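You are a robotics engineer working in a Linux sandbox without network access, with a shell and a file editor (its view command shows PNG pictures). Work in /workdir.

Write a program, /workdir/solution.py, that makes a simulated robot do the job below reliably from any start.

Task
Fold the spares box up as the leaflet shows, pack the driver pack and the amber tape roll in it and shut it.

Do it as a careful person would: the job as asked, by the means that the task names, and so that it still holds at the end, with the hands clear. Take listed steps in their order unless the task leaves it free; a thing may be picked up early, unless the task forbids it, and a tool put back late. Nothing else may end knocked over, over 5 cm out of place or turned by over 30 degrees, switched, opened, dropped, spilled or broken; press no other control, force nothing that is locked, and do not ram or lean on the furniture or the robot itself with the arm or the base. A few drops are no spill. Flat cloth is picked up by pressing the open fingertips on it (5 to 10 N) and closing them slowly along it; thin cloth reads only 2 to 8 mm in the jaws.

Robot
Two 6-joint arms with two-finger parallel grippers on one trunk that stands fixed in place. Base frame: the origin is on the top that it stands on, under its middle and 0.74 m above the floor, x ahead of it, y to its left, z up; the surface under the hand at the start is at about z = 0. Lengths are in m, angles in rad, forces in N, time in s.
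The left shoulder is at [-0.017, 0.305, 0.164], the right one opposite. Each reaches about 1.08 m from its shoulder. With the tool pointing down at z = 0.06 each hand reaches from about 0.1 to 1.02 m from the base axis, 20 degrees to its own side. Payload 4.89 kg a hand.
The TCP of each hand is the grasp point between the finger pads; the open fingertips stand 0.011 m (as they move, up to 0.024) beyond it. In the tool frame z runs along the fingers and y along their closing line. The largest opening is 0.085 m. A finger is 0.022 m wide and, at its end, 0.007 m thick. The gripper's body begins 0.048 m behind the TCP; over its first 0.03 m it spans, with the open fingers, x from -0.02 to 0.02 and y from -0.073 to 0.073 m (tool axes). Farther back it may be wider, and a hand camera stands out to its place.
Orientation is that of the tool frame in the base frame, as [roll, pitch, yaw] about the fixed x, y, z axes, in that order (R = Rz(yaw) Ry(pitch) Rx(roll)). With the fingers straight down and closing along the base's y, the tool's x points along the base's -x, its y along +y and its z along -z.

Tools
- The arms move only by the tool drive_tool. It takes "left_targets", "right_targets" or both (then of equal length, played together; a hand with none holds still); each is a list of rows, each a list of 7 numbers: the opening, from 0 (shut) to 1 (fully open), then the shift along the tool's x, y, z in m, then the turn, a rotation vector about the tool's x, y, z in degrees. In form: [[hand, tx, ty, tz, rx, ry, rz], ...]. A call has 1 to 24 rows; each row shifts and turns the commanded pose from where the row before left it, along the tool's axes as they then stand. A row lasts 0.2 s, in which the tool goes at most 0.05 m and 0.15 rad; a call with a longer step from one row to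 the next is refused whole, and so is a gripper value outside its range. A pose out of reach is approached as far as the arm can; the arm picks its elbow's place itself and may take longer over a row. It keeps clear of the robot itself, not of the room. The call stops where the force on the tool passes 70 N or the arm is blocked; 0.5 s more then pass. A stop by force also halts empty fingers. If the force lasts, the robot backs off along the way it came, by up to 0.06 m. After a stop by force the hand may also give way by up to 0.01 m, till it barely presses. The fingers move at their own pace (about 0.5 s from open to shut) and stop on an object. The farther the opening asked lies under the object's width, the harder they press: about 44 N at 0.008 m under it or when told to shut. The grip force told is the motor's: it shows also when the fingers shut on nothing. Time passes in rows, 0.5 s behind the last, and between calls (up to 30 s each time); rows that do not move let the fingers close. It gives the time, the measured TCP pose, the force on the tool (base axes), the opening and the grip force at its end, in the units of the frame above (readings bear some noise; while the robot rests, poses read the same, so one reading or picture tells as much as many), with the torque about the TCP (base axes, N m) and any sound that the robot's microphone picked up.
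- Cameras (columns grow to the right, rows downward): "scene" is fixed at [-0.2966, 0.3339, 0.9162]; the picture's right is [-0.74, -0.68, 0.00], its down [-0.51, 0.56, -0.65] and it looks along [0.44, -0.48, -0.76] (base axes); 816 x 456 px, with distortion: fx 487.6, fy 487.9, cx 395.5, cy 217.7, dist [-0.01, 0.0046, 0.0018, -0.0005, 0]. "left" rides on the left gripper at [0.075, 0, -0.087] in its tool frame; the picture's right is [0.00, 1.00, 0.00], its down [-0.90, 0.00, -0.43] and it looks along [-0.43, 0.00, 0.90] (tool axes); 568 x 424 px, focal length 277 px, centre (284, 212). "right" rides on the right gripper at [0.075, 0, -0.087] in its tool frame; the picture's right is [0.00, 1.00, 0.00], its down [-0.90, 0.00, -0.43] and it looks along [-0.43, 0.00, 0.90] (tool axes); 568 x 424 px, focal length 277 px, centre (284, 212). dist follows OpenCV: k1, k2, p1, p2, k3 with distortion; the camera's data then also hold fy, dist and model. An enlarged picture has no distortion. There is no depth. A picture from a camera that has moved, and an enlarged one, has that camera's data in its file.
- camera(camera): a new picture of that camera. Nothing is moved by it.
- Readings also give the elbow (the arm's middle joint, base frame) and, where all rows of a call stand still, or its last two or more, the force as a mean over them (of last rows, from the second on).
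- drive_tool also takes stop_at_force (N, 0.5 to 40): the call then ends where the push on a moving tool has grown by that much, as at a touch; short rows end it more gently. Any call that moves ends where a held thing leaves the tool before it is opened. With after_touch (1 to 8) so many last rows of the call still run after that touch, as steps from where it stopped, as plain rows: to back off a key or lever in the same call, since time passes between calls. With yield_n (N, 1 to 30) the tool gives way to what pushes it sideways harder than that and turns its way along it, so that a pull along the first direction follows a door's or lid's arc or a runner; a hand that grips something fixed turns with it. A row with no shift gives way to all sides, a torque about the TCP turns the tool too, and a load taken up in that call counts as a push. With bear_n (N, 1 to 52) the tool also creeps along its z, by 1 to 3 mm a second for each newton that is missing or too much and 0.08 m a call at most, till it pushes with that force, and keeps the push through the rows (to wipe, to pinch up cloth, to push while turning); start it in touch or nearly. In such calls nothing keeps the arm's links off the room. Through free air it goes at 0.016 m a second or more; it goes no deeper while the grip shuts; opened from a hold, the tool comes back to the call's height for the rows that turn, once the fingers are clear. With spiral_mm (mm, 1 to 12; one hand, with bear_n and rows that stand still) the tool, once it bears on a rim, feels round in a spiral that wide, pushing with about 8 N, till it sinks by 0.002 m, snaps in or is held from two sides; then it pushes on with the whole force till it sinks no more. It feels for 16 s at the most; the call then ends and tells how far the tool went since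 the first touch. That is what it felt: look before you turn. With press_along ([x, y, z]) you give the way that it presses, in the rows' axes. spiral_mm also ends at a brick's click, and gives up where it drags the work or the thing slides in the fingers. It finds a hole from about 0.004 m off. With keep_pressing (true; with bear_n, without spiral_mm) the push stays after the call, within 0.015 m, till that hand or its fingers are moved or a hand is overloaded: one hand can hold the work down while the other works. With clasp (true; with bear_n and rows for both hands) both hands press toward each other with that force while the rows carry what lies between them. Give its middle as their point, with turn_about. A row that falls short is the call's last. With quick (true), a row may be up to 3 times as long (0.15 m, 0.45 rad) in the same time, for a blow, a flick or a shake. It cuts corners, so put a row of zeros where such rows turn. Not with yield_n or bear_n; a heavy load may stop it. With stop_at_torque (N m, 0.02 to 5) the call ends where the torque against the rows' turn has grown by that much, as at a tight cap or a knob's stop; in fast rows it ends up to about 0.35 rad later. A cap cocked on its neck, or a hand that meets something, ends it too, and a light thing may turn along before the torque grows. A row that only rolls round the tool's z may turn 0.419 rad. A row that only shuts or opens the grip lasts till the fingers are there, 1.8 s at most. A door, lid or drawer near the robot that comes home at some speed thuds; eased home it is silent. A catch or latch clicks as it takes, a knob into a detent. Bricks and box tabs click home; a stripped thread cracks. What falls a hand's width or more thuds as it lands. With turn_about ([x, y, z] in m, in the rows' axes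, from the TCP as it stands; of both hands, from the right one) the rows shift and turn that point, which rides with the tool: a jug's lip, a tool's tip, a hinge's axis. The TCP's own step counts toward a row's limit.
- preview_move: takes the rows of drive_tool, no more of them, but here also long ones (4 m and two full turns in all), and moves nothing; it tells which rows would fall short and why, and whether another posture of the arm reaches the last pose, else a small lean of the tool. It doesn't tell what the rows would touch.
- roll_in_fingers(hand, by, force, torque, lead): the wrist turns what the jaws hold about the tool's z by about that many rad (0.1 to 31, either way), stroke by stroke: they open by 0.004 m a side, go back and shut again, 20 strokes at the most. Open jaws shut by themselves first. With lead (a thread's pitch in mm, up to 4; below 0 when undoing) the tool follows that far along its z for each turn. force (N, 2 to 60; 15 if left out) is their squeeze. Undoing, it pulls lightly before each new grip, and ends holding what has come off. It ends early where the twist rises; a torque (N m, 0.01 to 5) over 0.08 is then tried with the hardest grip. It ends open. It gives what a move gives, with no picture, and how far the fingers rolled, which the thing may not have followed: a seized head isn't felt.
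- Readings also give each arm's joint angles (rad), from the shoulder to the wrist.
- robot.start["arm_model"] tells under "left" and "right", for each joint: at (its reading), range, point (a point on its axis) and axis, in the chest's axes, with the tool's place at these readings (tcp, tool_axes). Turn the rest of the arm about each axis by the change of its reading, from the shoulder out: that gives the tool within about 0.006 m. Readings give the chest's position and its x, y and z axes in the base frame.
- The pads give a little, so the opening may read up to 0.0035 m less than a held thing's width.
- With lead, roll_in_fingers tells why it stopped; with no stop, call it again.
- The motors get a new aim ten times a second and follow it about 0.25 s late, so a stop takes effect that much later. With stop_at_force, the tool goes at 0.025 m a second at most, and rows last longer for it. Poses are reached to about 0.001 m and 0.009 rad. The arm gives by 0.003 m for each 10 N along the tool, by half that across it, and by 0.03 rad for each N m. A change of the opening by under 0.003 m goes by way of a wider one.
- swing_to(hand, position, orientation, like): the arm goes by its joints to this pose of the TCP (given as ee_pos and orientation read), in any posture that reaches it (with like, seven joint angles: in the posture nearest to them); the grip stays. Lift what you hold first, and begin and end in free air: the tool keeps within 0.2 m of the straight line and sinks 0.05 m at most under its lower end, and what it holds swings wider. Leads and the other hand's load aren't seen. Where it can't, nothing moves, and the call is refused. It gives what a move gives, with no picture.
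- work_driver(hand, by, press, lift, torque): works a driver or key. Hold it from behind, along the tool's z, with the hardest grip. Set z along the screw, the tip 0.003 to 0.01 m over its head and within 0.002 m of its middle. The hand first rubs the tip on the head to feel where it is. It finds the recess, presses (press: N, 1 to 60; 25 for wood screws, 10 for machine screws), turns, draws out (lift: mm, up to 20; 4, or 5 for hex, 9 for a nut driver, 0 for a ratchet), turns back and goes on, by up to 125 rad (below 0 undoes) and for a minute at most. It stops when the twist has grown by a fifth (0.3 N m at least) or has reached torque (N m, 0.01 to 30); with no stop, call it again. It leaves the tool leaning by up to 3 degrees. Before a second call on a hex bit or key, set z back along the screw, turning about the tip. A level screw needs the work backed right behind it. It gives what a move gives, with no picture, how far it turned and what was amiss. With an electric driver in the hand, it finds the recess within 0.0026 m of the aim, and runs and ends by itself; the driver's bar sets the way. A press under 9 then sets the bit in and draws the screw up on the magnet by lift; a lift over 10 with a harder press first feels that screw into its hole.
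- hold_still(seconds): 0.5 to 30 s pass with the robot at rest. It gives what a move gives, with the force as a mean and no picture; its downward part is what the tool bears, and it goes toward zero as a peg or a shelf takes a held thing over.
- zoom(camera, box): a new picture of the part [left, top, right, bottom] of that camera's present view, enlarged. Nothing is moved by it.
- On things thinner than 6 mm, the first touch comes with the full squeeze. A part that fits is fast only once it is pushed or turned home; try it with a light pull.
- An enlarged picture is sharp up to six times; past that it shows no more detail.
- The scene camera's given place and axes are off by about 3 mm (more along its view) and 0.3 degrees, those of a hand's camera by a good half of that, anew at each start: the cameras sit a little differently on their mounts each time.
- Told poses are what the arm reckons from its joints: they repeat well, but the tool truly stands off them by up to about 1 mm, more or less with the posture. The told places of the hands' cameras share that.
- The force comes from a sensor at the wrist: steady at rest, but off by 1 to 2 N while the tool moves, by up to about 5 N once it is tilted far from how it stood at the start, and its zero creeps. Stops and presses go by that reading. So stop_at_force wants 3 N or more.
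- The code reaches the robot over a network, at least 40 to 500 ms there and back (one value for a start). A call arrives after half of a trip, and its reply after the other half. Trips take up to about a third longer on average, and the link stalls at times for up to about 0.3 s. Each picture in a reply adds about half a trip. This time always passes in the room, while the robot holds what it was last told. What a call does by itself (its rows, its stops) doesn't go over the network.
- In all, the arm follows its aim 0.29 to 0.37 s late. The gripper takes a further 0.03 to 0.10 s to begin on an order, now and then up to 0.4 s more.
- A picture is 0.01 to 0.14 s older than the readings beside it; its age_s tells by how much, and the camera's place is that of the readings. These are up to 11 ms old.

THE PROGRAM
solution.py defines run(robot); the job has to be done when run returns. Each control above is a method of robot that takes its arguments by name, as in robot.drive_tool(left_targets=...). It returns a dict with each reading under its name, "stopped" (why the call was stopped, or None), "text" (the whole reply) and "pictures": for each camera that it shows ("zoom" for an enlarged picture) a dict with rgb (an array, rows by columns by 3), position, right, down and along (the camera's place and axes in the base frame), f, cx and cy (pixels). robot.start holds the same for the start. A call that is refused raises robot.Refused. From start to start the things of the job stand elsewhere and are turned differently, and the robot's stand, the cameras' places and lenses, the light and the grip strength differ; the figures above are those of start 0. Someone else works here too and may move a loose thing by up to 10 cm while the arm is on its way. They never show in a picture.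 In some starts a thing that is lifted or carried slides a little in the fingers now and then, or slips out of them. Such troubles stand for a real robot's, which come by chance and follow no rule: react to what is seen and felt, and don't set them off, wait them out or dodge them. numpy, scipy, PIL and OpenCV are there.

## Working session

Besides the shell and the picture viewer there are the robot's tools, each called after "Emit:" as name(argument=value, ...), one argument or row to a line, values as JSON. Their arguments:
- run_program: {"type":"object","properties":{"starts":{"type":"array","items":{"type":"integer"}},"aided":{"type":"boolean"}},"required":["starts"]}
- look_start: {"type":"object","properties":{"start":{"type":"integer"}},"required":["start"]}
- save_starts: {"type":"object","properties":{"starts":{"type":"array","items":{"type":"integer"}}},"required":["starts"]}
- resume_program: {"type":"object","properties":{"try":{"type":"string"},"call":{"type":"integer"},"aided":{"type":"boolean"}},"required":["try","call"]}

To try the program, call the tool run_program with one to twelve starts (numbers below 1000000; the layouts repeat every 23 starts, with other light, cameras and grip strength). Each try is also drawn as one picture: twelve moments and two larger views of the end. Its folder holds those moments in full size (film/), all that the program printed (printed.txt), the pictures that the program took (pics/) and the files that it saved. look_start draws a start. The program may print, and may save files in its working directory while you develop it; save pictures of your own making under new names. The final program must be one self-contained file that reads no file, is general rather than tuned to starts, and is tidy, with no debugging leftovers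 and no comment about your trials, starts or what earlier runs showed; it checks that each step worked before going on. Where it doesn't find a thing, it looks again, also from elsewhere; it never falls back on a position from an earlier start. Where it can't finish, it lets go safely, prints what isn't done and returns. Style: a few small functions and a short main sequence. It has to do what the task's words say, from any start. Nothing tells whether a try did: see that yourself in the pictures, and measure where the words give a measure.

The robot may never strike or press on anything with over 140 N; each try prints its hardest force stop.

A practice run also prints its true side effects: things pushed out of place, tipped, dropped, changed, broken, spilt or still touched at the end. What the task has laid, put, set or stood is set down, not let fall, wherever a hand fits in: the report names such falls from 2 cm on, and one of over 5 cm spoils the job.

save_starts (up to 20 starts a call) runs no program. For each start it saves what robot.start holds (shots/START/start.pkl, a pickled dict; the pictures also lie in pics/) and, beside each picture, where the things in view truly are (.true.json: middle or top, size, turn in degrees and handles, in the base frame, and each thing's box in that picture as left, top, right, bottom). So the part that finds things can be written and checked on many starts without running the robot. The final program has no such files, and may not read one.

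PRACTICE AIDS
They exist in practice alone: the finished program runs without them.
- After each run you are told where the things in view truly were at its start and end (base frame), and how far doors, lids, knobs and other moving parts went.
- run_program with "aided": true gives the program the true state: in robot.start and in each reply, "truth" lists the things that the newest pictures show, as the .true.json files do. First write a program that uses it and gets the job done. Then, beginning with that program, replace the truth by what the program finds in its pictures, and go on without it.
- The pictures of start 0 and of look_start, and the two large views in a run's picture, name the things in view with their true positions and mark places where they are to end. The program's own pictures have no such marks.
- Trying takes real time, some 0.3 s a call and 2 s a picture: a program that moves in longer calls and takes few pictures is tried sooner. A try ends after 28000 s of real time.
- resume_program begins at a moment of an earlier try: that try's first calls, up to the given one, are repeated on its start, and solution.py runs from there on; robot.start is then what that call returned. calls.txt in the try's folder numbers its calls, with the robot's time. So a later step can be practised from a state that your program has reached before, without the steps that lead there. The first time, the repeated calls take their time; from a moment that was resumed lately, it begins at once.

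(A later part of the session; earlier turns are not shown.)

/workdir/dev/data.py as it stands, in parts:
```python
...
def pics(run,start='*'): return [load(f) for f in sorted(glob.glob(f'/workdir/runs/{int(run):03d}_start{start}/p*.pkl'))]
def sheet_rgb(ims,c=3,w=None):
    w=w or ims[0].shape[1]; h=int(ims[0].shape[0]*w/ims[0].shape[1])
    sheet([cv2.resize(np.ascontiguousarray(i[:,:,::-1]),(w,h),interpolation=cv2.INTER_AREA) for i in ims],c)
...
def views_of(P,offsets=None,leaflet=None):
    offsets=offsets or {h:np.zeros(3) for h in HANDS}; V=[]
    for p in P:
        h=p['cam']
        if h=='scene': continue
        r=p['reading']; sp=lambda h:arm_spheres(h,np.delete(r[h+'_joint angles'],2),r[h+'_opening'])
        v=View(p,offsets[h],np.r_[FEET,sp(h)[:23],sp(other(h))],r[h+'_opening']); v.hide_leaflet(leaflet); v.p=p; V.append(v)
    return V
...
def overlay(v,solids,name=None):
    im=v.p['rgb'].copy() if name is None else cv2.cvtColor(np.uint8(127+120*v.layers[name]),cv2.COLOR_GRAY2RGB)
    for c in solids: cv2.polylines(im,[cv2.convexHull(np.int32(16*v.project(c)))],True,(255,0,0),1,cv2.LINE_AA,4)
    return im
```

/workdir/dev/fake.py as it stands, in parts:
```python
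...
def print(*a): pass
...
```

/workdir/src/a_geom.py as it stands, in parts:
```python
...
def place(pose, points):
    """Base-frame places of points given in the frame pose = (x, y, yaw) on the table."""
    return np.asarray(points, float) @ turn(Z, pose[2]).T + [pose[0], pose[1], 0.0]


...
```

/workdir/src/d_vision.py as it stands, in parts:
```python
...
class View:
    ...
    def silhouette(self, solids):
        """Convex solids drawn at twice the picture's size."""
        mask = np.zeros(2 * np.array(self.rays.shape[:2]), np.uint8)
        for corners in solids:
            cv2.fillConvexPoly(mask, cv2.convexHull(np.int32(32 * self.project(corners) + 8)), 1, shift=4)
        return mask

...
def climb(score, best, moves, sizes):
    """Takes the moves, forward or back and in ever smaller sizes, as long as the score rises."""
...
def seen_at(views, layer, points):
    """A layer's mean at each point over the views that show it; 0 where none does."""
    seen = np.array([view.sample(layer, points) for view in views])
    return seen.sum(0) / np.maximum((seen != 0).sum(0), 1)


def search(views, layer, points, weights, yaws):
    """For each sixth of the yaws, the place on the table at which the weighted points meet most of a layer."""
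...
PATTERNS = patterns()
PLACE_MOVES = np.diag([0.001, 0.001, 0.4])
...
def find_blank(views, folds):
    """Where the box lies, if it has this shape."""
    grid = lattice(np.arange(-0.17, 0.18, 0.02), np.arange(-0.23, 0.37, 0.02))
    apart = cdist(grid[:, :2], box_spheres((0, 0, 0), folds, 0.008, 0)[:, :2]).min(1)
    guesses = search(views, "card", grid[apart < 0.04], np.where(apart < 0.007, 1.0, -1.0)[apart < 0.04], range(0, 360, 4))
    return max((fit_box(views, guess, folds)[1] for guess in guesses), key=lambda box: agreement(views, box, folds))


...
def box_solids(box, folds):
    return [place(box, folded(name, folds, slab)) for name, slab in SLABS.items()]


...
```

```bash
cd /workdir && dev/s 133
```

```text
[123=8] -4.5,0.4,0.0 walls [-1. 1.] x -0.105 0.73 clutter 0 slide pack roll {t=173 right passed its limit [ 0.1756 -0.0428  0.0264]} S- S+ FE- BE- BE+ slide FE+ hook<RIM=1/50> tuck pack cc W- W+ flap loosen pack roll shut [end t 1096.6 cpu 51] err 1.5
[192=8] -2.3,0.1,0.0 walls [-1. 1.] x -0.105 0.73 clutter 0 slide pack roll S- S+ FE- BE- BE+ slide FE+ hook tuck cc W- W+ flap loosen pack roll shut [end t 1001.5 cpu 51] err 1.8
[211=4] -0.4,0.2,1.0 walls [-1. 1.] x -0.06 0.78 clutter 0 S- S+ FE- FE+ BE- BE+ hook tuck cc slide pack W- W+ flap loosen pack roll shut [end t 920.8 cpu 44] err 1.4
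[3042=6] None walls [-1. 1.] x -0.07 0.4 clutter 0 S+ slide roll S- FE- FE+ BE- BE+ hook(n4 a1.00)<RIM=45/22> tuck cc slide W- W+ flap loosen pack roll shut [end t 1023.2 cpu 66] err 4.3
[3044=8] -4.2,-0.6,0.0 walls [-1. 1.] x -0.105 0.73 clutter 0 slide pack roll S- S+ FE- BE- BE+ slide FE+ hook pack tuck cc W- W+ flap loosen pack roll shut [end t 1050.8 cpu 54] err 2.0
[3052=16] -6.3,-0.6,-0.2 walls [-1. 1.] x -0.055 0.78 clutter 0 S- slide S+ FE- FE+ BE- BE+ hook slide tuck cc W- W+ slide flap loosen pack roll shut [end t 1041.6 cpu 60] err 1.9
[3067=8] -7.7,0.4,0.0 walls [-1. 1.] x -0.105 0.73 clutter 0 slide pack roll S- S+ FE- FE+ BE- BE+ hook slide tuck cc W- W+ flap loosen pack roll shut [end t 955.6 cpu 49] err 1.4
[3078=19] -0.5,-0.8,0.2 walls [-1. 1.] x -0.06 0.78 clutter 0 S- S+ FE- FE+ slide pack BE- BE+ hook tuck pack cc W- W+ flap loosen pack roll shut [end t 1016.4 cpu 47] err 2.0
[3086=4] 9.7,1.3,1.0 walls [-1. 1.] x -0.06 0.78 clutter 0 S- S+ FE- FE+ BE- BE+ hook tuck cc slide pack W- W+ flap loosen pack roll shut [end t 1003.2 cpu 45] err 1.9
[3090=8] -3.0,-1.2,0.0 walls [-1. 1.] x -0.115 0.73 clutter 0 slide pack roll S- slide S+ FE- FE+ BE- BE+ hook tuck cc W- flap slide W+ loosen pack roll [lost] roll shut [end t 1117.6 cpu 63] err 2.3
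```

```bash
cd /workdir && cat dev/lf.py; grep -h -B6 -A6 lost runs/133_start3090/log.txt | cut -c1-150; for f in runs/1[1-3]*_start*/log.txt; do grep -H '^leaflet None' $f | cut -c1-120; done; cat > dev/lf2.py <<'E'
from data import *
def score(run,st,show=False):
    P=pics(run,st)[:14]; P=[p for p in P if p['box'] is None]; V=views_of(P)
    box=find_blank(V,{})
    for view in V: view.layers["other card"][ndimage.binary_dilation(view.silhouette(box_solids(box, {}))[::2, ::2], iterations=5)] = -1
    layer, points, weights, yaws, enough = PATTERNS['leaflet']
    def contrast(pose):
        seen = seen_at(V, layer, place(pose, points))
        return weights @ np.where(seen == 0, np.mean(np.r_[seen[seen != 0], 0]), seen)
    fits=sorted((climb(contrast, g, PLACE_MOVES * [1, 1, 2], (8, 4, 2, 1)) for g in search(V, layer, points, weights, yaws)),key=lambda f:-f[1])
    print(run,st,int(st)%23,len(V),[(f[0].round(3).tolist(),round(float(f[1]),2)) for f in fits[:3]],'known',(seen_at(V,layer,place(fits[0][0],points))!=0).mean())
    if show: sheet_rgb([v.p['rgb'] for v in V]+[overlay(v,[],'other card') for v in V],5,360)
if __name__=='__main__':
    for a in sys.argv[1:]: score(*a.split(':'))
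E
cd dev; python lf2.py 133:3042:1
```

```text
import pickle,glob,sys
for d in sorted(glob.glob(f'/workdir/runs/{sys.argv[1]}_*')):
    last={}; out=[]
    for f in sorted(glob.glob(d+'/p[0-9]*.pkl')):
        p=pickle.load(open(f,'rb'))
        for n in ('box leaflet','motor carton'):
            t=p['truth'].get(n)
            if t and not t.get('old'):
                v=(*t['centre'],t['yaw'])
                if n in last and last[n][0]!=v: out.append((n,last[n],v,p['tag'],f[-7:-4]))
                last[n]=v,f[-7:-4]
    if out: print(d[-11:],*out)
   <t=963 p79 0.351,0.068,159 n=2 a=1.00> e=-0.4,1.0,0.5 BK=8/6
   <plan> right [ 0.401 -0.46   0.   ] [  0.388   0.054 339.496] lean 0
# carry amber tape roll
   <plan> right [ 0.401 -0.46   0.   ] [  0.388   0.054 339.496] lean 0
   <roll p80> [ 0.4  -0.46 19.4 ] -0.9,2.0,-72.6
   <roll p81> [ 0.46  -0.415 -3.   ] -0.3,3.0,-87.0
  lost
   <t=997 p83 0.351,0.068,159 n=2 a=1.00> e=-0.4,1.0,0.5 
   <plan> right [ 0.46  -0.415 30.   ] [  0.388   0.054 159.496] lean 0
# carry amber tape roll
   <plan> right [ 0.46  -0.415 30.   ] [  0.388   0.054 159.496] lean 0
   <roll p84> [ 0.462 -0.417  6.8  ] -2.1,0.8,-77.2
   <roll p87> [ 0.386  0.054 14.8  ] -0.0,-0.0,-18.2
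runs/111_start70/log.txt:leaflet None None walls [-1.     0.505] x -0.07 0.3 clutter 1 off [-1.   0.5 -0.5] [-1.   -0.75
runs/121_start93/log.txt:leaflet None None walls [-1.     0.505] x -0.07 0.3 clutter 0 off [-0.75  1.    0.  ] [ 1.25 -1
runs/126_start116/log.txt:leaflet None None walls [-1.     0.505] x -0.07 0.3 clutter 0 off [-0.75 -0.5  -2.  ] [ 0.  1.
133 3042 6 10 [([-0.066, 0.089, 92.0], 0.63), ([-0.017, 0.551, 164.0], 0.44), ([-0.25, -0.117, 52.0], 0.38)] known 0.638
```

View /workdir/tmp/a.png

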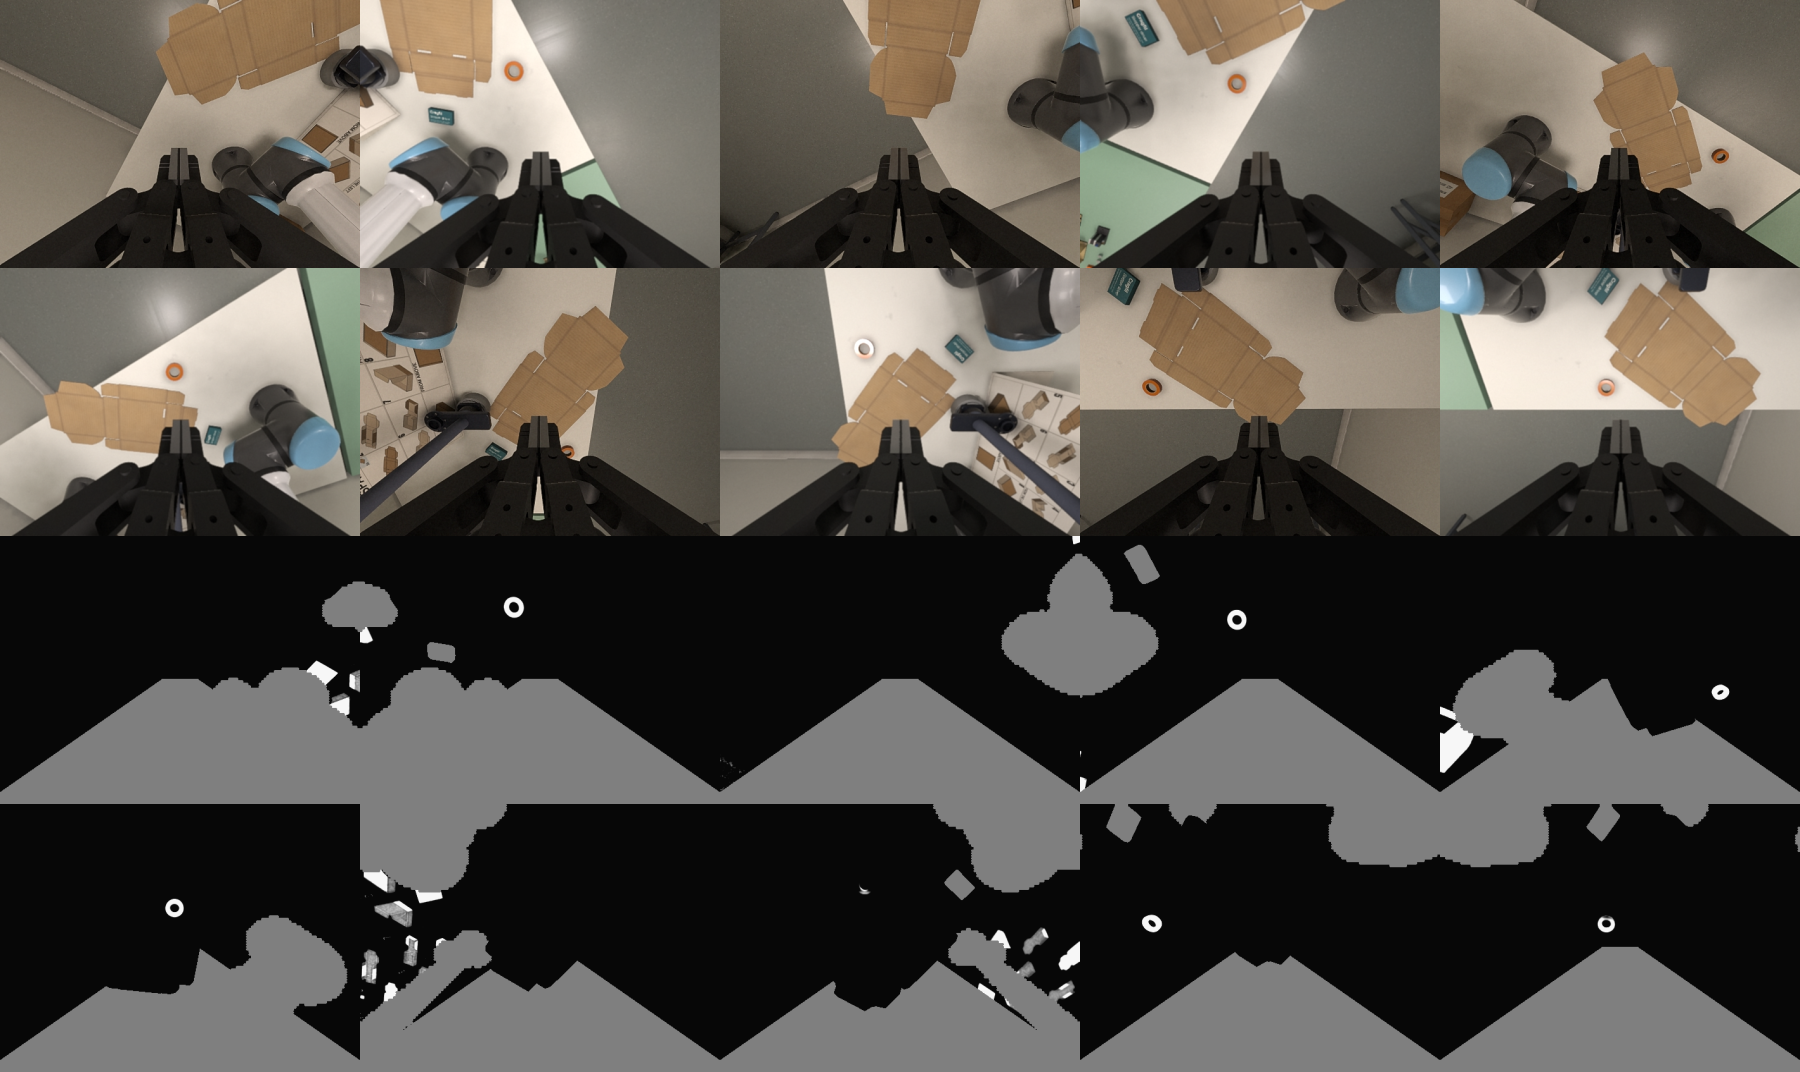

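```bash
cd /workdir && cat src/*.py > solution.py && python -c "import solution" && md5sum solution.py && cp solution.py old/solution_v2.py && diff old/solution_v1.py solution.py
```

```text
33e66fb34ad94ca2fbde610fa7861164  solution.py
529,531c529,535
<     pale = (abs(redness - 0.03) < 0.11) & (abs(yellowness - 0.06) < 0.14) & (green > 4.4) & (rgb.max(2) < 250)
<     redness -= np.median(np.r_[redness[pale], 0.04])
<     yellowness -= np.median(np.r_[yellowness[pale], 0.1])
---
>     # The black fingers at the picture's foot show the colour cast roughly, the pale surfaces then closely.
>     fingers = green[-70:] <= np.median(green[-70:])
>     for tint in (redness, yellowness):
>         tint -= 0.77 * np.median(tint[-70:][fingers])
>     pale = (abs(redness) < 0.1) & (abs(yellowness) < 0.12) & (green > 4.4) & (rgb.max(2) < 250)
>     for tint in (redness, yellowness):
>         tint -= np.median(np.r_[tint[pale], np.zeros(500)])
1394,1397c1398,1404
<     strokes = [stroke for stroke in hold_strokes([(0, 0)], {}, depth=0.003, height=SIZES[name][2], leans=(22, 45))
<                if gaps(swept_by(way, stroke), things) > 0]
<     clear, hand, stroke = solo(rig, strokes, way)
<     if clear < TIGHT:
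---
>     ahead = local(here, way[1])[:2] / np.linalg.norm(way[1] - here)
>     for off_middle in (0, 0.012, 0.02):
>         presses = hold_strokes([off_middle * ahead], {}, depth=0.003, height=SIZES[name][2], leans=(22, 45))
>         clear, hand, stroke = solo(rig, [press for press in presses if gaps(swept_by(way, press), things) > 0], way)
>         if clear >= TIGHT:
>             break
>     else:
```

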